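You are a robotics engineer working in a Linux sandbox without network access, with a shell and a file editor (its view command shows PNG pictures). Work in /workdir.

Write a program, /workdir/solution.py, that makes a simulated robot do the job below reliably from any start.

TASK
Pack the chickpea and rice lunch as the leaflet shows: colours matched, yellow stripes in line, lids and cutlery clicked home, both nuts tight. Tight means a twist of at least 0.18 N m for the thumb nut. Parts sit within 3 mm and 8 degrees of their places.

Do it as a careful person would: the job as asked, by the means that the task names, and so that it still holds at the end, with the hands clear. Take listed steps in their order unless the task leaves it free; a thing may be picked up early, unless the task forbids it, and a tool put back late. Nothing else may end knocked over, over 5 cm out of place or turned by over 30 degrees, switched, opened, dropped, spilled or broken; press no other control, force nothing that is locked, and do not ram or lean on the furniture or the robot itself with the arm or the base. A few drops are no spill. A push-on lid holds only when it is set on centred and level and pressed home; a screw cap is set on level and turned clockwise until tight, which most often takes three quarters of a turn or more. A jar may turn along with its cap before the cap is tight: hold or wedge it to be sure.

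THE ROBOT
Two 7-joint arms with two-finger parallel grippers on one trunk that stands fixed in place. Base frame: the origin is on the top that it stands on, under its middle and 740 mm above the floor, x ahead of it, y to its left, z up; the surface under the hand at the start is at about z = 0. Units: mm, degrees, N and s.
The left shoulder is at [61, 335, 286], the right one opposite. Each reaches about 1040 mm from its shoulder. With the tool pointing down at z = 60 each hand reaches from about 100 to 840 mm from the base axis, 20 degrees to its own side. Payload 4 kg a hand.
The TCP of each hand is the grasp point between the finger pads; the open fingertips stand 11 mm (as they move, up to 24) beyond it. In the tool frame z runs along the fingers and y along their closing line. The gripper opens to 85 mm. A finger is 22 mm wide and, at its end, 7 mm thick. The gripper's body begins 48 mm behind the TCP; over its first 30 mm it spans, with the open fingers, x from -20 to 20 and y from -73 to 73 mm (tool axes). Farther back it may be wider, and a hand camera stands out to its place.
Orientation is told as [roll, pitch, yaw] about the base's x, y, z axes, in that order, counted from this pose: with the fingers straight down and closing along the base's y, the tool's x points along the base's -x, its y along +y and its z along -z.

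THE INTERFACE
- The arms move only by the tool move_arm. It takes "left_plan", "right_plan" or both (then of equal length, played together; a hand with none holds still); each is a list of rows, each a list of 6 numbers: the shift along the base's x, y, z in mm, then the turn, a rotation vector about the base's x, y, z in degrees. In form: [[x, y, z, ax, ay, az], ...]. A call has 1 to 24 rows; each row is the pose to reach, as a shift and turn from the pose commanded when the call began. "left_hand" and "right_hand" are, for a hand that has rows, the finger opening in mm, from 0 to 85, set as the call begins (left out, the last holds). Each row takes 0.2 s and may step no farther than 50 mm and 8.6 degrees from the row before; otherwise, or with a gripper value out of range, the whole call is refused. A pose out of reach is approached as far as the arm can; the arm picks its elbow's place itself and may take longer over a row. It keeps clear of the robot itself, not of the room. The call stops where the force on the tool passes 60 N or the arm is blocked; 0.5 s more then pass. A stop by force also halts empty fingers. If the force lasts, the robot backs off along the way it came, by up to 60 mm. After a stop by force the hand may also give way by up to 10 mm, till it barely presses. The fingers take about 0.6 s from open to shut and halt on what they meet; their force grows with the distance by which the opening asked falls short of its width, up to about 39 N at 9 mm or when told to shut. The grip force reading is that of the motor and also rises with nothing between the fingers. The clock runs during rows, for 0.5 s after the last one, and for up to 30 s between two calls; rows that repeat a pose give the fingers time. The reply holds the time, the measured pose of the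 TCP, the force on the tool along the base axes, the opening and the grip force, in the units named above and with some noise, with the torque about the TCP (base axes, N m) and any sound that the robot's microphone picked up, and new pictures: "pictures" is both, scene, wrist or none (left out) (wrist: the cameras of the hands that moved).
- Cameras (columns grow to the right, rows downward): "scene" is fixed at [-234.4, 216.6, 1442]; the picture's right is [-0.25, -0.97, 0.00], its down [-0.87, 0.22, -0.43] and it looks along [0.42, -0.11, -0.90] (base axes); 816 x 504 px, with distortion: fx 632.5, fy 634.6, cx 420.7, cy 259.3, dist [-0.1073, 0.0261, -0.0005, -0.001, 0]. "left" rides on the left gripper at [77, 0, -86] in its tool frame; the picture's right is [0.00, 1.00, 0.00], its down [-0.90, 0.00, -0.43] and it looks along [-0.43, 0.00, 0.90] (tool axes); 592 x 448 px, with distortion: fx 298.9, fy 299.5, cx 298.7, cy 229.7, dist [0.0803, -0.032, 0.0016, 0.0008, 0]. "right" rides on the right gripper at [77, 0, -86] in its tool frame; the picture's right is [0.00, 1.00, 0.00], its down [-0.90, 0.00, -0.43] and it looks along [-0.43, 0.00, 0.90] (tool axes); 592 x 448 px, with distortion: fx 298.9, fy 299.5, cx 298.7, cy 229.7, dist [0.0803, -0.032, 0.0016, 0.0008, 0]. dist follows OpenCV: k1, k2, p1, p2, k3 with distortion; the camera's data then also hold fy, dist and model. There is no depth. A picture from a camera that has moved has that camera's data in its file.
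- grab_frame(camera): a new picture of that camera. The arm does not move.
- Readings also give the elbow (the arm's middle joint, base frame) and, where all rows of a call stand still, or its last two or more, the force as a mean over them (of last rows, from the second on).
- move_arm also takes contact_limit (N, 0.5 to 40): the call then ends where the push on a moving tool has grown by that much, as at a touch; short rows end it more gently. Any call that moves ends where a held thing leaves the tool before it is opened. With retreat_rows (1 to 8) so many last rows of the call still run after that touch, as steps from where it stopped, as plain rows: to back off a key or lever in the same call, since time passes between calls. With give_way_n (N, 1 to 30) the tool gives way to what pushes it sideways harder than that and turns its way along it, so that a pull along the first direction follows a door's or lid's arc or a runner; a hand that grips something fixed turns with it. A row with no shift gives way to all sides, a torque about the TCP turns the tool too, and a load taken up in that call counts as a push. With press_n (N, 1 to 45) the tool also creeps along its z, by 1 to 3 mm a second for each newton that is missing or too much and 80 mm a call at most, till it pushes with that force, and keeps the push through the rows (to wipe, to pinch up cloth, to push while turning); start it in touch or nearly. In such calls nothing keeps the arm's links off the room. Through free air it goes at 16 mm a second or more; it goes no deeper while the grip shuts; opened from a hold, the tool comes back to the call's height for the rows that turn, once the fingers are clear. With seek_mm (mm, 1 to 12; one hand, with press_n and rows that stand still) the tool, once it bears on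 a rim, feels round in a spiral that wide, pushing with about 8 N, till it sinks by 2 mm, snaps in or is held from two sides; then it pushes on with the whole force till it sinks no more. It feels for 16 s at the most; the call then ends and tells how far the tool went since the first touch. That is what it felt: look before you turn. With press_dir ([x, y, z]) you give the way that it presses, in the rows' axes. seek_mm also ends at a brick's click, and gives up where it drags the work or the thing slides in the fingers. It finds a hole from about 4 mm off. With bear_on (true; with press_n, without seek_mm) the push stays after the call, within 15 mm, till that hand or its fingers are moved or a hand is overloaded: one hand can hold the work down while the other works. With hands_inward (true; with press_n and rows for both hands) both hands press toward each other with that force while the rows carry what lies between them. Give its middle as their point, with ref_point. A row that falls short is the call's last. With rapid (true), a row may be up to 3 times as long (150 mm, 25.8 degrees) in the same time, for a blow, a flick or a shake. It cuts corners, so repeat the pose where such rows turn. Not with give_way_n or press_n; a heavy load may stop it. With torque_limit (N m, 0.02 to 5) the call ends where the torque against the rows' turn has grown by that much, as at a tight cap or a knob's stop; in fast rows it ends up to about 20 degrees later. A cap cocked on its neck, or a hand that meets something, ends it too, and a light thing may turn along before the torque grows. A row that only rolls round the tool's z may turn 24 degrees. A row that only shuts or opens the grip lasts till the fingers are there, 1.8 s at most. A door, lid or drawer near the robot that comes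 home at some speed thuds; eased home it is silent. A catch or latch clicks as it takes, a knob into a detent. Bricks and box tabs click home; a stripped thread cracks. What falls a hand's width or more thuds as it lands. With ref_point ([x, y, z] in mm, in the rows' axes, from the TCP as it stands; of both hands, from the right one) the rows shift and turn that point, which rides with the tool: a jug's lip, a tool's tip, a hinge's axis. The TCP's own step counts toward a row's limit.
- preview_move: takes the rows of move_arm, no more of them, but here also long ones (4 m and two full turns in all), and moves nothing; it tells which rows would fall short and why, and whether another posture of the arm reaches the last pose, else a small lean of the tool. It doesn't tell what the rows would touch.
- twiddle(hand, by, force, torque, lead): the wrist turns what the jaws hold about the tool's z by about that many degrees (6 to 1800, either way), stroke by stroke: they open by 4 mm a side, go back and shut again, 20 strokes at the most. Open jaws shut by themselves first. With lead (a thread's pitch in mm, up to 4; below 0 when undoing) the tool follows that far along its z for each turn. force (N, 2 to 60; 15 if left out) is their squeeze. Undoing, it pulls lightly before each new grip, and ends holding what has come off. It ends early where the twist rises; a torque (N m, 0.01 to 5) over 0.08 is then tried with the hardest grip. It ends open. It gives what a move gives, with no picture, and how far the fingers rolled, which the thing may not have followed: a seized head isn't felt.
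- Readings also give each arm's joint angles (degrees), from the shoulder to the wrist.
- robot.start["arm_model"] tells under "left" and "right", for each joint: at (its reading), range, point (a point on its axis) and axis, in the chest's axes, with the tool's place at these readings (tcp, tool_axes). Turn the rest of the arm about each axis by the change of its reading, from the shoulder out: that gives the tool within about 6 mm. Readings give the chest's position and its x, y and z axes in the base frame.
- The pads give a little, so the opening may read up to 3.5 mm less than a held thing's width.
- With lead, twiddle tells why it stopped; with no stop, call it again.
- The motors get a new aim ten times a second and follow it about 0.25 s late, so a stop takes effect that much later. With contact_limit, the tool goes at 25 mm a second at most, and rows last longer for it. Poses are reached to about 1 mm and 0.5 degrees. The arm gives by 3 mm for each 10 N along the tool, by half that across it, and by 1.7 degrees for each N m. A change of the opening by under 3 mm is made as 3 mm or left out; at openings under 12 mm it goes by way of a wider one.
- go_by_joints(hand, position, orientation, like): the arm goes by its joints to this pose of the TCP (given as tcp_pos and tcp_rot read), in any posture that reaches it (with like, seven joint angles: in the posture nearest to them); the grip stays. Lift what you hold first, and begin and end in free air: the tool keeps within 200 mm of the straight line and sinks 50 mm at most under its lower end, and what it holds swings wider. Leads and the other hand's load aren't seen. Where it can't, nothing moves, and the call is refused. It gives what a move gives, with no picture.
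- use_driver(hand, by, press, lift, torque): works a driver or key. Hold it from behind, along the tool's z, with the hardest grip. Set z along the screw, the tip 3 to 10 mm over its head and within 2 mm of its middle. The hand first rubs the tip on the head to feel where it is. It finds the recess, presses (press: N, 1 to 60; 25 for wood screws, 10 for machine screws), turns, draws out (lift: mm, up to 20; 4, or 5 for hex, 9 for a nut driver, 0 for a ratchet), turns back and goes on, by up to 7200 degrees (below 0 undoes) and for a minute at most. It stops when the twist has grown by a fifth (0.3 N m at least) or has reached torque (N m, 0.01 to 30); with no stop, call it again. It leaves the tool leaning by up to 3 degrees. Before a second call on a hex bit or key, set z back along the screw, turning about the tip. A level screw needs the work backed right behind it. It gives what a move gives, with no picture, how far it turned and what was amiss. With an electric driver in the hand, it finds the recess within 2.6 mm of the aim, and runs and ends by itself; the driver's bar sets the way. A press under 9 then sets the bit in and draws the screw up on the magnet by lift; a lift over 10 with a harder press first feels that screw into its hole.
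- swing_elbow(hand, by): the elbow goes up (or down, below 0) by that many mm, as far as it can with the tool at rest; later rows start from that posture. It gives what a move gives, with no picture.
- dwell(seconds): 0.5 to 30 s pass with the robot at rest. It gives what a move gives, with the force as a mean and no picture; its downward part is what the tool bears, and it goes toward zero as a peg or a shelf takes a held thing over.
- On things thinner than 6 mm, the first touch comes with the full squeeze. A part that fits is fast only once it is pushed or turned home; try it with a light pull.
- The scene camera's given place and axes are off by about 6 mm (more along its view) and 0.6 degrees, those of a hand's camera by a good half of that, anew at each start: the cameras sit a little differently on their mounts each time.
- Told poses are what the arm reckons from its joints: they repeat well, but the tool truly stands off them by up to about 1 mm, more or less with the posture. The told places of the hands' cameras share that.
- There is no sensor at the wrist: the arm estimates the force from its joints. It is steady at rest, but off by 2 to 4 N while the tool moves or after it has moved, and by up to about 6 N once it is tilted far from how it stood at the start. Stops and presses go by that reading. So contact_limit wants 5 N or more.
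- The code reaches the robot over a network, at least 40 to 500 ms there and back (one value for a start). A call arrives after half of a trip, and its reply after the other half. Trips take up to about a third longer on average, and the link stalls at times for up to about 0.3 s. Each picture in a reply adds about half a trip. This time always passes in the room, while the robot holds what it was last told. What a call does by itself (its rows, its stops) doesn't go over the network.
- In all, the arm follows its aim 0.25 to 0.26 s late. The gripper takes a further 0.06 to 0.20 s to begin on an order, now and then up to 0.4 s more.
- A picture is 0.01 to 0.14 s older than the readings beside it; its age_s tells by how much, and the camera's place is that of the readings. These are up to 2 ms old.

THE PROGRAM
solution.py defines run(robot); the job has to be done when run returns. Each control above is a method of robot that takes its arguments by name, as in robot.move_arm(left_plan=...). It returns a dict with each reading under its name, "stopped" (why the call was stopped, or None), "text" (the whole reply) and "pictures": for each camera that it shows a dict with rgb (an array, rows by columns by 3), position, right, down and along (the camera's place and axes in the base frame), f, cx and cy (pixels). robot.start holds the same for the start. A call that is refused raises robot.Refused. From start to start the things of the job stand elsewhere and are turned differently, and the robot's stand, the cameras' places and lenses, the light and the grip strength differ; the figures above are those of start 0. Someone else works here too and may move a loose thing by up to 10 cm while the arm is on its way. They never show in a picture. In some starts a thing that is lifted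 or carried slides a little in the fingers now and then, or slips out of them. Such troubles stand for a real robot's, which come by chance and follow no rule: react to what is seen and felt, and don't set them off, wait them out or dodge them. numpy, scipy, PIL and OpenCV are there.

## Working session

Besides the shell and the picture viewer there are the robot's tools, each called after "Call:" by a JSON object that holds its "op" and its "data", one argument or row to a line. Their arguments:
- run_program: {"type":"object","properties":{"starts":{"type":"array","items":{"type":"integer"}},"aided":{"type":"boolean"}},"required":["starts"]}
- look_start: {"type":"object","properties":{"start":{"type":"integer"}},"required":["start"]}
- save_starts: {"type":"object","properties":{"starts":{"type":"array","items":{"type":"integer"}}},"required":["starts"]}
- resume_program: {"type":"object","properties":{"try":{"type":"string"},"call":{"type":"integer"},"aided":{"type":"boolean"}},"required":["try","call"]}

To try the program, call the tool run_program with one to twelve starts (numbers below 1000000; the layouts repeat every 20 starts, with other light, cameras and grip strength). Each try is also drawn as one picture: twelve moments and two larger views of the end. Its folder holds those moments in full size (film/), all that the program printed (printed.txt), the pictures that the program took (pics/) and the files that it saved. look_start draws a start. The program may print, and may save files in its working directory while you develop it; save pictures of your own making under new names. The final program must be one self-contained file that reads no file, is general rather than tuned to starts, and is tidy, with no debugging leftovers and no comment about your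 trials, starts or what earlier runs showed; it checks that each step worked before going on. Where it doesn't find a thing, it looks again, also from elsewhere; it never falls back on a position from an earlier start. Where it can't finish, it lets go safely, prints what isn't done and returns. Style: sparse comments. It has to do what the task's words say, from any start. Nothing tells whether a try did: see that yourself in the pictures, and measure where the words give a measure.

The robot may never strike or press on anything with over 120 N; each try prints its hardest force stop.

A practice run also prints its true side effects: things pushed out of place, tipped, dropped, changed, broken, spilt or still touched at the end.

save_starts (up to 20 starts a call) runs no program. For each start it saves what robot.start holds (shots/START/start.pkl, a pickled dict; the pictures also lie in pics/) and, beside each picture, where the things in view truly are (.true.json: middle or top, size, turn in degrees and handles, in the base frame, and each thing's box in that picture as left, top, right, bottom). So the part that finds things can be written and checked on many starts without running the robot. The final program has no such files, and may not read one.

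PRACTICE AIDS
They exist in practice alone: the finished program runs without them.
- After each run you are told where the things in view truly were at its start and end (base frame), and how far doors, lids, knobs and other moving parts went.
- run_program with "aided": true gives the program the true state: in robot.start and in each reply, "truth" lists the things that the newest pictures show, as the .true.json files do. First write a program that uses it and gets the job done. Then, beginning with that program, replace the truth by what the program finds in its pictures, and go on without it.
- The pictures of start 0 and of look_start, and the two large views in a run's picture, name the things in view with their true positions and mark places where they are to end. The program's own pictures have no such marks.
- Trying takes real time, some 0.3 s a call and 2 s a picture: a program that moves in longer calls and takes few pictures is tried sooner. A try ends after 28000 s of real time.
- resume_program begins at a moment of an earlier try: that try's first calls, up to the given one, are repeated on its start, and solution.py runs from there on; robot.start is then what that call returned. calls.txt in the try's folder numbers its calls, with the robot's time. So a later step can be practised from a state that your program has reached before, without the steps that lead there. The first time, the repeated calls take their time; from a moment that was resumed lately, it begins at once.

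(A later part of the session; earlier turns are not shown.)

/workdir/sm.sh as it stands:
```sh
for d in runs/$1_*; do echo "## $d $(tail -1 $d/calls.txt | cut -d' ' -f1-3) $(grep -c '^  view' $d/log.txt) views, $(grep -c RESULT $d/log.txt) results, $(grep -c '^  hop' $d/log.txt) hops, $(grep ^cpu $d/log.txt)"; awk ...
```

Call:
{"op": "run_program", "data": {
  "starts": [99,101,102,103,104,105,106,107,108]
}}

```text
start 99: the program ran to its end; ended at 1471 s after 765 calls; force stops 0; side effects: none; picture: runs/030_start99/film.png
truly, at the start (base frame, mm): deep lunch tier middle [468.0, 100.0, 70.0], turned -90.0 degrees; rice tub middle [341.0, 503.0, 29.0], turned -136.0 degrees; chickpea tub middle [172.0, 501.0, 28.0], turned -162.0 degrees; shallow lunch tier middle [540.0, 391.0, 28.0], turned 46.0 degrees; cilantro pot middle [192.0, -48.0, 21.0], turned -46.0 degrees; lemon pot middle [261.0, -196.0, 21.0], turned 137.0 degrees; yogurt pot middle [181.0, -170.0, 20.0], turned 1.0 degrees; chili pot middle [344.0, -286.0, 21.0], turned 130.0 degrees; lunch box cover middle [473.0, -200.0, 24.0], turned -90.0 degrees; rice tub lid middle [304.0, 187.0, 12.0], turned 168.0 degrees; chickpea tub lid middle [179.0, 184.0, 11.0], turned 3.0 degrees; green pot cap middle [180.0, -394.0, 6.0], turned 94.0 degrees; yellow pot cap middle [270.0, -276.0, 12.0], turned 55.0 degrees; blue pot cap middle [293.0, -70.0, 12.0], turned 115.0 degrees; orange pot cap middle [331.0, -203.0, 12.0], turned 95.0 degrees; lunch spoon middle [210.0, 52.0, 12.0], turned 19.0 degrees
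truly, at the end (base frame, mm): deep lunch tier middle [469.0, 101.0, 70.0], turned -90.0 degrees; shallow lunch tier middle [470.0, 101.0, 90.0], turned -90.0 degrees; lunch box cover middle [469.0, 101.0, 130.0], turned -90.0 degrees; lunch spoon middle [433.0, 102.0, 123.0], turned -90.0 degrees; lunch fork middle [505.0, 101.0, 123.0], turned -89.0 degrees; thumb nut middle [469.0, -5.0, 127.0], turned -178.0 degrees; thumb nut middle [469.0, 207.0, 127.0], turned -178.0 degrees; leaflet middle [-150.0, 773.0, 363.0], turned 180.0 degrees; address label middle [220.0, -692.0, 75.0], turned -90.0 degrees; chickpea carton middle [48.0, -742.0, 21.0], turned 0.0 degrees; label feeder middle [246.0, -693.0, 38.0], turned -90.0 degrees; brown carton left wall middle [115.0, -907.0, 9.0], turned to 2.0 degrees (shut 90.0, open 0.0); rice box middle [48.0, -643.0, 20.0], turned 3.0 degrees; brown carton left bottom flap middle [25.0, -907.0, 9.0], turned to 0.0 degrees (shut 90.0, open 0.0); brown carton left top flap middle [205.0, -907.0, 9.0], turned to 0.0 degrees (shut 90.0, open 0.0); brown carton middle [115.0, -943.0, 2.0], turned -90.0 degrees
truly, parts that move: brown carton left wall turns from 90 (shut) to 0 (open) degrees: 2 at the start, 2 to 2 on the way, 2 at the end; brown carton left bottom flap turns from 90 (shut) to 0 (open) degrees: 0 at the start, 0 to 0 on the way, 0 at the end; brown carton left top flap turns from 90 (shut) to 0 (open) degrees: 0 at the start, 0 to 0 on the way, 0 at the end
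The lunch is packed.

start 101: the program ran to its end; ended at 1459 s after 691 calls; force stops 0; side effects: none; picture: runs/030_start101/film.png
truly, at the start (base frame, mm): deep lunch tier middle [473.0, 160.0, 70.0], turned -90.0 degrees; chickpea tub middle [237.0, 468.0, 29.0], turned -83.0 degrees; shallow lunch tier middle [549.0, 442.0, 28.0], turned -6.0 degrees; cilantro pot middle [260.0, -62.0, 21.0], turned -76.0 degrees; lemon pot middle [284.0, 270.0, 21.0], turned 123.0 degrees; yogurt pot middle [177.0, -68.0, 19.0], turned -69.0 degrees; chili pot middle [276.0, -171.0, 21.0], turned 41.0 degrees; lunch box cover middle [473.0, -154.0, 24.0], turned -90.0 degrees; rice tub lid middle [197.0, 85.0, 12.0], turned -87.0 degrees; chickpea tub lid middle [305.0, 373.0, 12.0], turned -92.0 degrees; green pot cap middle [364.0, 156.0, 12.0], turned -91.0 degrees; yellow pot cap middle [207.0, -135.0, 12.0], turned 165.0 degrees; blue pot cap middle [194.0, 16.0, 12.0], turned -173.0 degrees; orange pot cap middle [339.0, -244.0, 12.0], turned 34.0 degrees; lunch spoon middle [208.0, 178.0, 12.0], turned 7.0 degrees; lunch fork middle [315.0, 141.0, 12.0], turned -90.0 degrees
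truly, at the end (base frame, mm): deep lunch tier middle [474.0, 161.0, 70.0], turned -91.0 degrees; shallow lunch tier middle [474.0, 162.0, 90.0], turned -91.0 degrees; lunch box cover middle [474.0, 161.0, 130.0], turned -91.0 degrees; lunch spoon middle [438.0, 162.0, 123.0], turned -91.0 degrees; lunch fork middle [510.0, 161.0, 123.0], turned -91.0 degrees; thumb nut middle [476.0, 267.0, 127.0], turned 152.0 degrees; thumb nut middle [473.0, 55.0, 127.0], turned -11.0 degrees; leaflet middle [-151.0, 876.0, 363.0], turned -179.0 degrees; brown carton left wall middle [115.0, -807.0, 9.0], turned to 2.0 degrees (shut 90.0, open 0.0); brown carton left bottom flap middle [25.0, -807.0, 9.0], turned to 0.0 degrees (shut 90.0, open 0.0); address label middle [220.0, -592.0, 75.0], turned -90.0 degrees; brown carton front bottom flap middle [21.0, -843.0, 2.0], turned to 0.0 degrees (shut 90.0, open 0.0); brown carton left top flap middle [205.0, -807.0, 9.0], turned to 0.0 degrees (shut 90.0, open 0.0); chickpea carton middle [48.0, -643.0, 21.0], turned 0.0 degrees; brown carton front top flap middle [209.0, -843.0, 2.0], turned to 0.0 degrees (shut 90.0, open 0.0); label feeder middle [246.0, -593.0, 38.0], turned -90.0 degrees
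truly, parts that move: brown carton left wall turns from 90 (shut) to 0 (open) degrees: 2 at the start, 2 to 2 on the way, 2 at the end; brown carton left bottom flap turns from 90 (shut) to 0 (open) degrees: 0 at the start, 0 to 0 on the way, 0 at the end; brown carton front bottom flap turns from 90 (shut) to 0 (open) degrees: 0 at the start, 0 to 0 on the way, 0 at the end; brown carton left top flap turns from 90 (shut) to 0 (open) degrees: 0 at the start, 0 to 0 on the way, 0 at the end; brown carton front top flap turns from 90 (shut) to 0 (open) degrees: 0 at the start, 0 to 0 on the way, 0 at the end
The lunch is packed.

start 102: the program ran to its end; ended at 1658 s after 800 calls; force stops 0; side effects: none; picture: runs/030_start102/film.png
truly, at the start (base frame, mm): deep lunch tier middle [473.0, 160.0, 70.0], turned -90.0 degrees; rice tub middle [342.0, 559.0, 29.0], turned -124.0 degrees; chickpea tub middle [195.0, 458.0, 29.0], turned 15.0 degrees; shallow lunch tier middle [499.0, 439.0, 28.0], turned -99.0 degrees; cilantro pot middle [359.0, -62.0, 21.0], turned 23.0 degrees; lemon pot middle [367.0, 141.0, 21.0], turned 82.0 degrees; yogurt pot middle [278.0, -135.0, 21.0], turned 153.0 degrees; chili pot middle [275.0, -293.0, 18.0], turned 86.0 degrees; lunch box cover middle [475.0, -140.0, 24.0], turned -90.0 degrees; rice tub lid middle [187.0, 354.0, 12.0], turned 90.0 degrees; chickpea tub lid middle [242.0, 268.0, 12.0], turned -106.0 degrees; green pot cap middle [178.0, -198.0, 10.0], turned -149.0 degrees; yellow pot cap middle [337.0, -249.0, 12.0], turned -25.0 degrees; blue pot cap middle [198.0, -275.0, 10.0], turned 153.0 degrees; orange pot cap middle [264.0, -11.0, 12.0], turned 9.0 degrees; lunch spoon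 middle [220.0, 183.0, 12.0], turned -168.0 degrees
truly, at the end (base frame, mm): deep lunch tier middle [475.0, 160.0, 70.0], turned -90.0 degrees; shallow lunch tier middle [476.0, 160.0, 90.0], turned -90.0 degrees; lunch box cover middle [476.0, 160.0, 130.0], turned -90.0 degrees; lunch spoon middle [440.0, 161.0, 123.0], turned -90.0 degrees; lunch fork middle [512.0, 160.0, 123.0], turned -90.0 degrees; thumb nut middle [475.0, 266.0, 127.0], turned 34.0 degrees; thumb nut middle [475.0, 54.0, 127.0], turned 127.0 degrees; leaflet middle [-150.0, 877.0, 363.0], turned -179.0 degrees; brown carton left wall middle [115.0, -807.0, 9.0], turned to 2.0 degrees (shut 90.0, open 0.0); brown carton left bottom flap middle [25.0, -807.0, 9.0], turned to 0.0 degrees (shut 90.0, open 0.0); address label middle [220.0, -592.0, 75.0], turned -90.0 degrees; brown carton front bottom flap middle [21.0, -843.0, 2.0], turned to 0.0 degrees (shut 90.0, open 0.0); brown carton left top flap middle [205.0, -807.0, 9.0], turned to 0.0 degrees (shut 90.0, open 0.0); chickpea carton middle [48.0, -643.0, 21.0], turned 0.0 degrees; brown carton front top flap middle [209.0, -843.0, 2.0], turned to 0.0 degrees (shut 90.0, open 0.0); label feeder middle [246.0, -593.0, 38.0], turned -90.0 degrees
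truly, parts that move: brown carton left wall turns from 90 (shut) to 0 (open) degrees: 2 at the start, 2 to 2 on the way, 2 at the end; brown carton left bottom flap turns from 90 (shut) to 0 (open) degrees: 0 at the start, 0 to 0 on the way, 0 at the end; brown carton front bottom flap turns from 90 (shut) to 0 (open) degrees: 0 at the start, 0 to 0 on the way, 0 at the end; brown carton left top flap turns from 90 (shut) to 0 (open) degrees: 0 at the start, 0 to 0 on the way, 0 at the end; brown carton front top flap turns from 90 (shut) to 0 (open) degrees: 0 at the start, 0 to 0 on the way, 0 at the end
The lunch is packed.

start 103: the program ran to its end; ended at 1341 s after 719 calls; force stops 0; side effects: none; picture: runs/030_start103/film.png
truly, at the start (base frame, mm): deep lunch tier middle [473.0, 160.0, 70.0], turned -90.0 degrees; rice tub middle [277.0, 572.0, 29.0], turned -121.0 degrees; chickpea tub middle [181.0, 373.0, 28.0], turned 54.0 degrees; shallow lunch tier middle [556.0, 509.0, 28.0], turned 171.0 degrees; lemon pot middle [383.0, 187.0, 21.0], turned 0.0 degrees; yogurt pot middle [344.0, -267.0, 21.0], turned -176.0 degrees; chili pot middle [182.0, 175.0, 19.0], turned -3.0 degrees; lunch box cover middle [475.0, -140.0, 24.0], turned -90.0 degrees; rice tub lid middle [305.0, 285.0, 12.0], turned -92.0 degrees; chickpea tub lid middle [305.0, 373.0, 12.0], turned -92.0 degrees; green pot cap middle [249.0, 29.0, 12.0], turned -173.0 degrees; yellow pot cap middle [184.0, -272.0, 9.0], turned -82.0 degrees; blue pot cap middle [318.0, -81.0, 12.0], turned 118.0 degrees; lunch spoon middle [259.0, 163.0, 12.0], turned 90.0 degrees; lunch fork middle [321.0, 164.0, 12.0], turned -90.0 degrees; thumb nut middle [552.0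, 379.0, 14.0], turned 43.0 degrees
truly, at the end (base frame, mm): deep lunch tier middle [473.0, 162.0, 70.0], turned -90.0 degrees; shallow lunch tier middle [473.0, 162.0, 90.0], turned -90.0 degrees; lunch box cover middle [474.0, 162.0, 130.0], turned -90.0 degrees; lunch spoon middle [438.0, 163.0, 123.0], turned -90.0 degrees; lunch fork middle [510.0, 162.0, 123.0], turned -91.0 degrees; thumb nut middle [474.0, 268.0, 127.0], turned -3.0 degrees; thumb nut middle [472.0, 56.0, 127.0], turned 41.0 degrees; leaflet middle [-150.0, 876.0, 363.0], turned -179.0 degrees; brown carton left wall middle [115.0, -807.0, 9.0], turned to 2.0 degrees (shut 90.0, open 0.0); brown carton left bottom flap middle [25.0, -807.0, 9.0], turned to 0.0 degrees (shut 90.0, open 0.0); address label middle [220.0, -592.0, 75.0], turned -90.0 degrees; brown carton front bottom flap middle [21.0, -843.0, 2.0], turned to 0.0 degrees (shut 90.0, open 0.0); brown carton left top flap middle [205.0, -807.0, 9.0], turned to 0.0 degrees (shut 90.0, open 0.0); chickpea carton middle [48.0, -643.0, 21.0], turned 0.0 degrees; brown carton front top flap middle [209.0, -843.0, 2.0], turned to 0.0 degrees (shut 90.0, open 0.0); label feeder middle [246.0, -593.0, 38.0], turned -90.0 degrees
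truly, parts that move: brown carton left wall turns from 90 (shut) to 0 (open) degrees: 2 at the start, 2 to 2 on the way, 2 at the end; brown carton left bottom flap turns from 90 (shut) to 0 (open) degrees: 0 at the start, 0 to 0 on the way, 0 at the end; brown carton front bottom flap turns from 90 (shut) to 0 (open) degrees: 0 at the start, 0 to 0 on the way, 0 at the end; brown carton left top flap turns from 90 (shut) to 0 (open) degrees: 0 at the start, 0 to 0 on the way, 0 at the end; brown carton front top flap turns from 90 (shut) to 0 (open) degrees: 0 at the start, 0 to 0 on the way, 0 at the end
The lunch is packed.

start 104: the program ran to its end; ended at 1710 s after 830 calls; force stops 0; side effects: none; picture: runs/030_start104/film.png
truly, at the start (base frame, mm): deep lunch tier middle [464.0, 151.0, 70.0], turned -89.0 degrees; rice tub middle [300.0, 574.0, 29.0], turned 36.0 degrees; chickpea tub middle [351.0, 459.0, 29.0], turned 86.0 degrees; shallow lunch tier middle [497.0, 420.0, 28.0], turned -101.0 degrees; cilantro pot middle [344.0, -186.0, 21.0], turned 10.0 degrees; lemon pot middle [389.0, -39.0, 21.0], turned -71.0 degrees; yogurt pot middle [335.0, -103.0, 21.0], turned 116.0 degrees; chili pot middle [192.0, -18.0, 21.0], turned -4.0 degrees; lunch box cover middle [466.0, -212.0, 24.0], turned -97.0 degrees; rice tub lid middle [187.0, 306.0, 12.0], turned -35.0 degrees; chickpea tub lid middle [327.0, 327.0, 12.0], turned -129.0 degrees; green pot cap middle [182.0, -171.0, 11.0], turned -45.0 degrees; yellow pot cap middle [276.0, -302.0, 10.0], turned 75.0 degrees; blue pot cap middle [254.0, -86.0, 12.0], turned -89.0 degrees; orange pot cap middle [180.0, 54.0, 11.0], turned 70.0 degrees; lunch spoon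 middle [213.0, 155.0, 12.0], turned -31.0 degrees
truly, at the end (base frame, mm): deep lunch tier middle [464.0, 151.0, 70.0], turned -89.0 degrees; shallow lunch tier middle [465.0, 150.0, 90.0], turned -89.0 degrees; lunch box cover middle [464.0, 151.0, 130.0], turned -89.0 degrees; lunch spoon middle [428.0, 151.0, 123.0], turned -89.0 degrees; lunch fork middle [500.0, 152.0, 123.0], turned -89.0 degrees; thumb nut middle [462.0, 257.0, 127.0], turned 105.0 degrees; thumb nut middle [465.0, 45.0, 127.0], turned -93.0 degrees; brown carton left wall middle [115.0, -807.0, 9.0], turned to 2.0 degrees (shut 90.0, open 0.0); brown carton left bottom flap middle [25.0, -807.0, 9.0], turned to 0.0 degrees (shut 90.0, open 0.0); address label middle [220.0, -592.0, 75.0], turned -90.0 degrees; brown carton front bottom flap middle [21.0, -843.0, 2.0], turned to 0.0 degrees (shut 90.0, open 0.0); brown carton left top flap middle [205.0, -807.0, 9.0], turned to 0.0 degrees (shut 90.0, open 0.0); chickpea carton middle [48.0, -643.0, 21.0], turned 0.0 degrees; brown carton front top flap middle [209.0, -843.0, 2.0], turned to 0.0 degrees (shut 90.0, open 0.0); label feeder middle [246.0, -593.0, 38.0], turned -90.0 degrees; brown carton back wall middle [115.0, -1012.0, 12.0], turned to 178.0 degrees (shut 90.0, open 0.0)
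truly, parts that move: brown carton left wall turns from 90 (shut) to 0 (open) degrees: 2 at the start, 2 to 2 on the way, 2 at the end; brown carton left bottom flap turns from 90 (shut) to 0 (open) degrees: 0 at the start, 0 to 0 on the way, 0 at the end; brown carton front bottom flap turns from 90 (shut) to 0 (open) degrees: 0 at the start, 0 to 0 on the way, 0 at the end; brown carton left top flap turns from 90 (shut) to 0 (open) degrees: 0 at the start, 0 to 0 on the way, 0 at the end; brown carton front top flap turns from 90 (shut) to 0 (open) degrees: 0 at the start, 0 to 0 on the way, 0 at the end; brown carton back wall turns from 90 (shut) to 0 (open) degrees: 178 at the start, 178 to 178 on the way, 178 at the end
The lunch is packed.

start 105: the program ran to its end; ended at 1549 s after 702 calls; force stops 0; side effects: none; picture: runs/030_start105/film.png
truly, at the start (base frame, mm): deep lunch tier middle [473.0, 160.0, 70.0], turned -90.0 degrees; rice tub middle [238.0, 605.0, 28.0], turned 106.0 degrees; chickpea tub middle [267.0, 495.0, 29.0], turned 57.0 degrees; shallow lunch tier middle [500.0, 428.0, 28.0], turned -178.0 degrees; cilantro pot middle [404.0, -17.0, 21.0], turned 102.0 degrees; lemon pot middle [262.0, 159.0, 21.0], turned -7.0 degrees; yogurt pot middle [178.0, -240.0, 19.0], turned 178.0 degrees; chili pot middle [177.0, 221.0, 19.0], turned -137.0 degrees; lunch box cover middle [451.0, -195.0, 24.0], turned -81.0 degrees; rice tub lid middle [305.0, 285.0, 12.0], turned -92.0 degrees; chickpea tub lid middle [305.0, 373.0, 12.0], turned -92.0 degrees; green pot cap middle [308.0, -58.0, 12.0], turned 168.0 degrees; yellow pot cap middle [331.0, -287.0, 10.0], turned -8.0 degrees; blue pot cap middle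 [225.0, -87.0, 12.0], turned 31.0 degrees; orange pot cap middle [243.0, -302.0, 6.0], turned -166.0 degrees; lunch spoon middle [186.0, 21.0, 11.0], turned -38.0 degrees
truly, at the end (base frame, mm): deep lunch tier middle [472.0, 160.0, 70.0], turned -90.0 degrees; shallow lunch tier middle [473.0, 159.0, 90.0], turned -90.0 degrees; lunch box cover middle [473.0, 159.0, 130.0], turned -90.0 degrees; lunch spoon middle [437.0, 160.0, 123.0], turned -90.0 degrees; lunch fork middle [509.0, 160.0, 123.0], turned -90.0 degrees; thumb nut middle [473.0, 266.0, 127.0], turned 23.0 degrees; thumb nut middle [472.0, 54.0, 127.0], turned 77.0 degrees; leaflet middle [-150.0, 876.0, 363.0], turned -179.0 degrees; brown carton left wall middle [115.0, -807.0, 9.0], turned to 2.0 degrees (shut 90.0, open 0.0); brown carton left bottom flap middle [25.0, -807.0, 9.0], turned to 0.0 degrees (shut 90.0, open 0.0); address label middle [220.0, -592.0, 75.0], turned -90.0 degrees; brown carton front bottom flap middle [21.0, -843.0, 2.0], turned to 0.0 degrees (shut 90.0, open 0.0); brown carton left top flap middle [205.0, -807.0, 9.0], turned to 0.0 degrees (shut 90.0, open 0.0); chickpea carton middle [48.0, -643.0, 21.0], turned 0.0 degrees; brown carton front top flap middle [209.0, -843.0, 2.0], turned to 0.0 degrees (shut 90.0, open 0.0); label feeder middle [246.0, -593.0, 38.0], turned -90.0 degrees
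truly, parts that move: brown carton left wall turns from 90 (shut) to 0 (open) degrees: 2 at the start, 2 to 2 on the way, 2 at the end; brown carton left bottom flap turns from 90 (shut) to 0 (open) degrees: 0 at the start, 0 to 0 on the way, 0 at the end; brown carton front bottom flap turns from 90 (shut) to 0 (open) degrees: 0 at the start, 0 to 0 on the way, 0 at the end; brown carton left top flap turns from 90 (shut) to 0 (open) degrees: 0 at the start, 0 to 0 on the way, 0 at the end; brown carton front top flap turns from 90 (shut) to 0 (open) degrees: 0 at the start, 0 to 0 on the way, 0 at the end
The lunch is packed.

start 106: the program ran to its end; ended at 1487 s after 692 calls; force stops 0; side effects: none; picture: runs/030_start106/film.png
truly, at the start (base frame, mm): deep lunch tier middle [415.0, 217.0, 70.0], turned -90.0 degrees; rice tub middle [227.0, 659.0, 29.0], turned 19.0 degrees; chickpea tub middle [249.0, 518.0, 29.0], turned -88.0 degrees; shallow lunch tier middle [463.0, 485.0, 28.0], turned 19.0 degrees; cilantro pot middle [152.0, -253.0, 15.0], turned -8.0 degrees; lemon pot middle [147.0, 2.0, 21.0], turned 77.0 degrees; yogurt pot middle [288.0, -73.0, 21.0], turned -11.0 degrees; chili pot middle [280.0, -15.0, 21.0], turned -90.0 degrees; lunch box cover middle [414.0, -83.0, 24.0], turned -90.0 degrees; rice tub lid middle [248.0, 343.0, 12.0], turned -92.0 degrees; chickpea tub lid middle [248.0, 431.0, 12.0], turned -92.0 degrees; green pot cap middle [216.0, -13.0, 12.0], turned -125.0 degrees; yellow pot cap middle [137.0, -158.0, 12.0], turned 69.0 degrees; blue pot cap middle [141.0, 212.0, 12.0], turned 166.0 degrees; orange pot cap middle [256.0, 92.0, 12.0], turned 22.0 degrees; lunch spoon middle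 [196.0, 199.0, 12.0], turned -90.0 degrees
truly, at the end (base frame, mm): deep lunch tier middle [415.0, 217.0, 70.0], turned -91.0 degrees; shallow lunch tier middle [416.0, 217.0, 90.0], turned -91.0 degrees; lunch box cover middle [416.0, 217.0, 130.0], turned -91.0 degrees; lunch spoon middle [380.0, 218.0, 123.0], turned -91.0 degrees; lunch fork middle [452.0, 217.0, 123.0], turned -91.0 degrees; thumb nut middle [414.0, 111.0, 127.0], turned 173.0 degrees; thumb nut middle [417.0, 323.0, 127.0], turned -107.0 degrees; leaflet middle [-200.0, 923.0, 363.0], turned 180.0 degrees; brown carton left wall middle [65.0, -757.0, 9.0], turned to 2.0 degrees (shut 90.0, open 0.0); brown carton left top flap middle [155.0, -757.0, 9.0], turned to 0.0 degrees (shut 90.0, open 0.0); brown carton front top flap middle [159.0, -793.0, 2.0], turned to 0.0 degrees (shut 90.0, open 0.0); brown carton left bottom flap middle [-25.0, -757.0, 9.0], turned to 0.0 degrees (shut 90.0, open 0.0); brown carton front bottom flap middle [-29.0, -793.0, 2.0], turned to 0.0 degrees (shut 90.0, open 0.0); address label middle [170.0, -542.0, 75.0], turned -90.0 degrees; brown carton back wall middle [65.0, -962.0, 12.0], turned to 178.0 degrees (shut 90.0, open 0.0); brown carton back top flap middle [159.0, -962.0, 12.0], turned to 0.0 degrees (shut 90.0, open 0.0)
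truly, parts that move: brown carton left wall turns from 90 (shut) to 0 (open) degrees: 2 at the start, 2 to 2 on the way, 2 at the end; brown carton left top flap turns from 90 (shut) to 0 (open) degrees: 0 at the start, 0 to 0 on the way, 0 at the end; brown carton front top flap turns from 90 (shut) to 0 (open) degrees: 0 at the start, 0 to 0 on the way, 0 at the end; brown carton left bottom flap turns from 90 (shut) to 0 (open) degrees: 0 at the start, 0 to 0 on the way, 0 at the end; brown carton front bottom flap turns from 90 (shut) to 0 (open) degrees: 0 at the start, 0 to 0 on the way, 0 at the end; brown carton back wall turns from 90 (shut) to 0 (open) degrees: 178 at the start, 178 to 178 on the way, 178 at the end; brown carton back top flap turns from 90 (shut) to 0 (open) degrees: 0 at the start, 0 to 0 on the way, 0 at the end
The lunch is packed.

start 107: the program ran to its end; ended at 1492 s after 794 calls; force stops 0; side effects: none; picture: runs/030_start107/film.png
truly, at the start (base frame, mm): deep lunch tier middle [473.0, 160.0, 70.0], turned -90.0 degrees; rice tub middle [281.0, 596.0, 29.0], turned -89.0 degrees; chickpea tub middle [311.0, 430.0, 29.0], turned 175.0 degrees; shallow lunch tier middle [533.0, 461.0, 28.0], turned -67.0 degrees; cilantro pot middle [335.0, -120.0, 21.0], turned -15.0 degrees; lemon pot middle [403.0, -302.0, 15.0], turned 153.0 degrees; yogurt pot middle [335.0, -266.0, 21.0], turned 3.0 degrees; chili pot middle [201.0, 74.0, 21.0], turned 148.0 degrees; lunch box cover middle [475.0, -140.0, 24.0], turned -90.0 degrees; rice tub lid middle [345.0, 316.0, 12.0], turned -102.0 degrees; chickpea tub lid middle [179.0, 392.0, 11.0], turned 100.0 degrees; green pot cap middle [311.0, -21.0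, 12.0], turned -149.0 degrees; yellow pot cap middle [197.0, -250.0, 12.0], turned -104.0 degrees; blue pot cap middle [174.0, -59.0, 9.0], turned 52.0 degrees; orange pot cap middle [278.0, -184.0, 12.0], turned 75.0 degrees; lunch spoon middle [255.0, 141.0, 12.0], turned -90.0 degrees
truly, at the end (base frame, mm): deep lunch tier middle [475.0, 161.0, 70.0], turned -91.0 degrees; shallow lunch tier middle [476.0, 161.0, 90.0], turned -91.0 degrees; lunch box cover middle [475.0, 160.0, 130.0], turned -91.0 degrees; lunch spoon middle [439.0, 162.0, 123.0], turned -90.0 degrees; lunch fork middle [511.0, 161.0, 123.0], turned -91.0 degrees; thumb nut middle [477.0, 267.0, 127.0], turned 164.0 degrees; thumb nut middle [474.0, 55.0, 127.0], turned -148.0 degrees; leaflet middle [-161.0, 878.0, 363.0], turned -179.0 degrees; brown carton left wall middle [115.0, -807.0, 9.0], turned to 2.0 degrees (shut 90.0, open 0.0); brown carton left bottom flap middle [25.0, -807.0, 9.0], turned to 0.0 degrees (shut 90.0, open 0.0); address label middle [220.0, -592.0, 75.0], turned -90.0 degrees; brown carton front bottom flap middle [21.0, -843.0, 2.0], turned to 0.0 degrees (shut 90.0, open 0.0); brown carton left top flap middle [205.0, -807.0, 9.0], turned to 0.0 degrees (shut 90.0, open 0.0); chickpea carton middle [48.0, -643.0, 21.0], turned 0.0 degrees; brown carton front top flap middle [209.0, -843.0, 2.0], turned to 0.0 degrees (shut 90.0, open 0.0); label feeder middle [246.0, -593.0, 38.0], turned -90.0 degrees
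truly, parts that move: brown carton left wall turns from 90 (shut) to 0 (open) degrees: 2 at the start, 2 to 2 on the way, 2 at the end; brown carton left bottom flap turns from 90 (shut) to 0 (open) degrees: 0 at the start, 0 to 0 on the way, 0 at the end; brown carton front bottom flap turns from 90 (shut) to 0 (open) degrees: 0 at the start, 0 to 0 on the way, 0 at the end; brown carton left top flap turns from 90 (shut) to 0 (open) degrees: 0 at the start, 0 to 0 on the way, 0 at the end; brown carton front top flap turns from 90 (shut) to 0 (open) degrees: 0 at the start, 0 to 0 on the way, 0 at the end
The lunch is packed.

start 108: the program ran to its end; ended at 1549 s after 776 calls; force stops 0; side effects: none; picture: runs/030_start108/film.png
truly, at the start (base frame, mm): deep lunch tier middle [475.0, 191.0, 70.0], turned -90.0 degrees; rice tub middle [275.0, 621.0, 29.0], turned 134.0 degrees; chickpea tub middle [334.0, 471.0, 29.0], turned -35.0 degrees; shallow lunch tier middle [515.0, 526.0, 28.0], turned -100.0 degrees; cilantro pot middle [352.0, -137.0, 21.0], turned 4.0 degrees; lemon pot middle [419.0, 28.0, 21.0], turned -150.0 degrees; yogurt pot middle [361.0, -202.0, 21.0], turned 138.0 degrees; chili pot middle [219.0, -298.0, 15.0], turned -124.0 degrees; lunch box cover middle [480.0, -174.0, 24.0], turned -97.0 degrees; rice tub lid middle [179.0, 201.0, 10.0], turned 7.0 degrees; chickpea tub lid middle [181.0, 447.0, 11.0], turned -84.0 degrees; green pot cap middle [193.0, -2.0, 12.0], turned 12.0 degrees; yellow pot cap middle [194.0, 99.0, 12.0], turned -120.0 degrees; blue pot cap middle [348.0, -25.0, 12.0], turned -62.0 degrees; orange pot cap middle [261.0, -3.0, 12.0], turned -9.0 degrees; lunch spoon middle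 [257.0, 172.0, 12.0], turned -90.0 degrees
truly, at the end (base frame, mm): deep lunch tier middle [476.0, 191.0, 70.0], turned -91.0 degrees; shallow lunch tier middle [476.0, 191.0, 90.0], turned -91.0 degrees; lunch box cover middle [476.0, 191.0, 130.0], turned -91.0 degrees; lunch spoon middle [440.0, 192.0, 123.0], turned -91.0 degrees; lunch fork middle [512.0, 191.0, 123.0], turned -91.0 degrees; thumb nut middle [475.0, 85.0, 127.0], turned -80.0 degrees; thumb nut middle [477.0, 297.0, 127.0], turned 70.0 degrees; leaflet middle [-150.0, 876.0, 363.0], turned -179.0 degrees; brown carton left wall middle [115.0, -807.0, 9.0], turned to 2.0 degrees (shut 90.0, open 0.0); brown carton left bottom flap middle [25.0, -807.0, 9.0], turned to 0.0 degrees (shut 90.0, open 0.0); address label middle [220.0, -592.0, 75.0], turned -90.0 degrees; brown carton front bottom flap middle [21.0, -843.0, 2.0], turned to 0.0 degrees (shut 90.0, open 0.0); brown carton left top flap middle [205.0, -807.0, 9.0], turned to 0.0 degrees (shut 90.0, open 0.0); chickpea carton middle [48.0, -643.0, 21.0], turned 0.0 degrees; brown carton front top flap middle [209.0, -843.0, 2.0], turned to 0.0 degrees (shut 90.0, open 0.0); label feeder middle [246.0, -593.0, 38.0], turned -90.0 degrees
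truly, parts that move: brown carton left wall turns from 90 (shut) to 0 (open) degrees: 2 at the start, 2 to 2 on the way, 2 at the end; brown carton left bottom flap turns from 90 (shut) to 0 (open) degrees: 0 at the start, 0 to 0 on the way, 0 at the end; brown carton front bottom flap turns from 90 (shut) to 0 (open) degrees: 0 at the start, 0 to 0 on the way, 0 at the end; brown carton left top flap turns from 90 (shut) to 0 (open) degrees: 0 at the start, 0 to 0 on the way, 0 at the end; brown carton front top flap turns from 90 (shut) to 0 (open) degrees: 0 at the start, 0 to 0 on the way, 0 at the end
The lunch is packed.
```

```bash
cd /workdir; ls; bash sm.sh 030 | head -100
```

```text
base.py
build.py
cs.py
ed.py
ex1.py
hs.py
hs2.py
lg.sh
lib.py
mkresume.py
mont.py
mount0.pkl
mount0b.pkl
pics
runs
sfm.py
shape.py
shape2.py
shots
sm.sh
solution.py
src
start0
sv.py
t1.py
t10.py
t11.py
t12.py
t13.py
t14.py
t15.py
t16.py
t17.py
t18.py
t19.py
t2.py
t20.py
t21.py
t22.py
t23.py
t24.py
t25.py
t26.py
t27.py
t28.py
t29.py
t3.py
t4.py
t5.py
t6.py
t7.py
t8.py
t9.py
th.py
tl.py
tm.py
v
## runs/030_start101 691 1458.5 s 159 views, 16 results, 18 hops, cpu 80.15
   [nut 14.02] put down nut [286.2 264.7 34.2 y120.2 t40.0]
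## runs/030_start102 800 1657.9 s 187 views, 16 results, 18 hops, cpu 103.83
   [shallow 0.00] TROUBLE the shallow is not where it was
   [shallow 0.00] located shallow [591.8 421.1 5.9 y-81.5 t0.0]
   [shallow 0.00] put down shallow [451.9 376.1 57.5 y150.3 t0.2]
   [yellow pot] put down yellow pot [329.9 99.2 44.6 y60.1 t0.5]
   [cover 0.00] put down cover [380.0 -74.9 55.4 y150.3 t0.1]
   [nut 0.48] put down nut [329.8 100.1 33.3 y-30.0 t0.2]
   [nut 10.39] put down nut [532.0 348.0 34.9 y135.0 t20.0]
## runs/030_start103 719 1340.7 s 165 views, 16 results, 18 hops, cpu 84.16
   [shallow 0.00] put down shallow [428.9 397.1 56.5 y-119.7 t0.1]
   [nut 10.53] put down nut [354.4 0.3 32.5 y165.0 t0.0]
## runs/030_start104 830 1710.2 s 181 views, 16 results, 35 hops, cpu 94.93
   [white lid] put down white lid [288.8 275.2 30.2 y179.7 t39.7]
   [white lid]   call 194 move_arm stopped in row 12 (right hand): the held thing left the tool; the commanded pose is now the measured one []
   [white lid] TROUBLE the white lid slipped out of the fingers
   [white lid] located white lid [339.2 261.7 6.4 y73.6 t2.0]
   [blue pot]   call 295 move_arm stopped in row 8 (left hand): the held thing left the tool; the commanded pose is now the measured one ['heard: thud']
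   [blue pot] TROUBLE the blue pot slipped out of the fingers
   [blue pot] located blue pot [334.7 -103.9 -0.8 y1.0 t0.5]
   [blue pot] TROUBLE the blue pot does not go into its place
   [blue pot] put down blue pot [504.6 350.0 40.8 y-74.9 t0.1]
   [nut 10.42] put down nut [555.2 323.4 34.5 y-74.9 t9.8]
## runs/030_start105 702 1549.0 s 164 views, 16 results, 18 hops, cpu 80.64
   [yellow pot] TROUBLE the yellow pot is not between the fingers
   [yellow pot] located yellow pot [267.8 68.7 3.8 y-3.0 t0.7]
   [nut 15.35] put down nut [424.2 365.3 34.4 y-120.0 t40.0]
## runs/030_start106 692 1486.3 s 159 views, 16 results, 18 hops, cpu 79.70
   [nut 3.36] put down nut [304.9 52.1 34.9 y90.0 t10.0]
## runs/030_start107 794 1491.7 s 192 views, 16 results, 18 hops, cpu 91.95
   [white lid] TROUBLE the white lid is not between the fingers
   [white lid] located white lid [351.4 367.7 4.3 y76.9 t0.7]
   [green pot]   call 237 move_arm stopped in row 10 (left hand): the held thing left the tool; the commanded pose is now the measured one ['heard: thud']
   [green pot] blocked stopped in row 10 (left hand): the held thing left the tool; the commanded pose is now the measured one [358.9 -88.1 197.9 y16.9 t0.0] [359.6 -88.2
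   [green pot] TROUBLE the left arm did not get through
   [green pot] TROUBLE the green pot slipped out of the fingers
   [green pot] located green pot [344.3 -106.1 6.0 y-2.2 t0.9]
   [blue cap]   call 458 move_arm stopped in row 11 (left hand): the held thing left the tool; the commanded pose is now the measured one ['heard: thud']
   [blue cap] TROUBLE the blue cap slipped out of the fingers
   [blue cap] located blue cap [330.3 -9.5 3.4 y0.2 t4.7]
   [nut 10.49] put down nut [404.4 -24.4 35.1 y135.0 t9.8]
   [nut 0.48] put down nut [529.5 348.9 30.3 y-105.0 t3.8]
   [spoon 1.48] make room fork []
   [spoon 1.48] located fork [344.4 136.9 5.3 y75.5 t4.2]
## runs/030_start108 776 1549.0 s 185 views, 17 results, 18 hops, cpu 88.72
   [red tub] TROUBLE the red tub is not where it was
   [red tub] located red tub [341.2 564.5 2.7 y143.5 t0.5]
   [shallow 0.00]   call 211 move_arm stopped in row 6 (left hand): the held thing left the tool; the commanded pose is now the measured one []
   [shallow 0.00] TROUBLE the shallow slipped out of the fingers
   [shallow 0.00] located shallow [517.5 525.7 5.9 y-99.3 t0.0]
   [shallow 0.00] TROUBLE the shallow slipped out of the fingers
   [shallow 0.00] located shallow [518.4 525.4 5.9 y-99.1 t0.0]
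   [blue pot]   call 302 move_arm stopped in row 13 (left hand): the held thing left the tool; the commanded pose is now the measured one ['heard: thud']
   [blue pot] TROUBLE the blue pot slipped out of the fingers
   [blue pot] located blue pot [475.4 16.9 -2.5 y-1.4 t0.5]
   [nut 9.83] put down nut [555.3 373.6 34.6 y-75.0 t9.8]
## runs/030_start99 765 1471.2 s 180 views, 16 results, 21 hops, cpu 78.74
   [white lid] put down white lid [305.0 222.5 28.7 y-90.2 t4.2]
   [shallow 0.20] put down shallow [555.5 406.8 57.4 y-179.7 t0.3]
   [shallow 0.00] put down shallow [554.7 406.9 56.1 y-179.7 t0.3]
   [orange pot] TROUBLE the orange pot is not between the fingers
   [orange pot] located orange pot [379.1 -263.3 3.0 y-0.6 t0.3]
   [green cap] TROUBLE there is no room to look from
```

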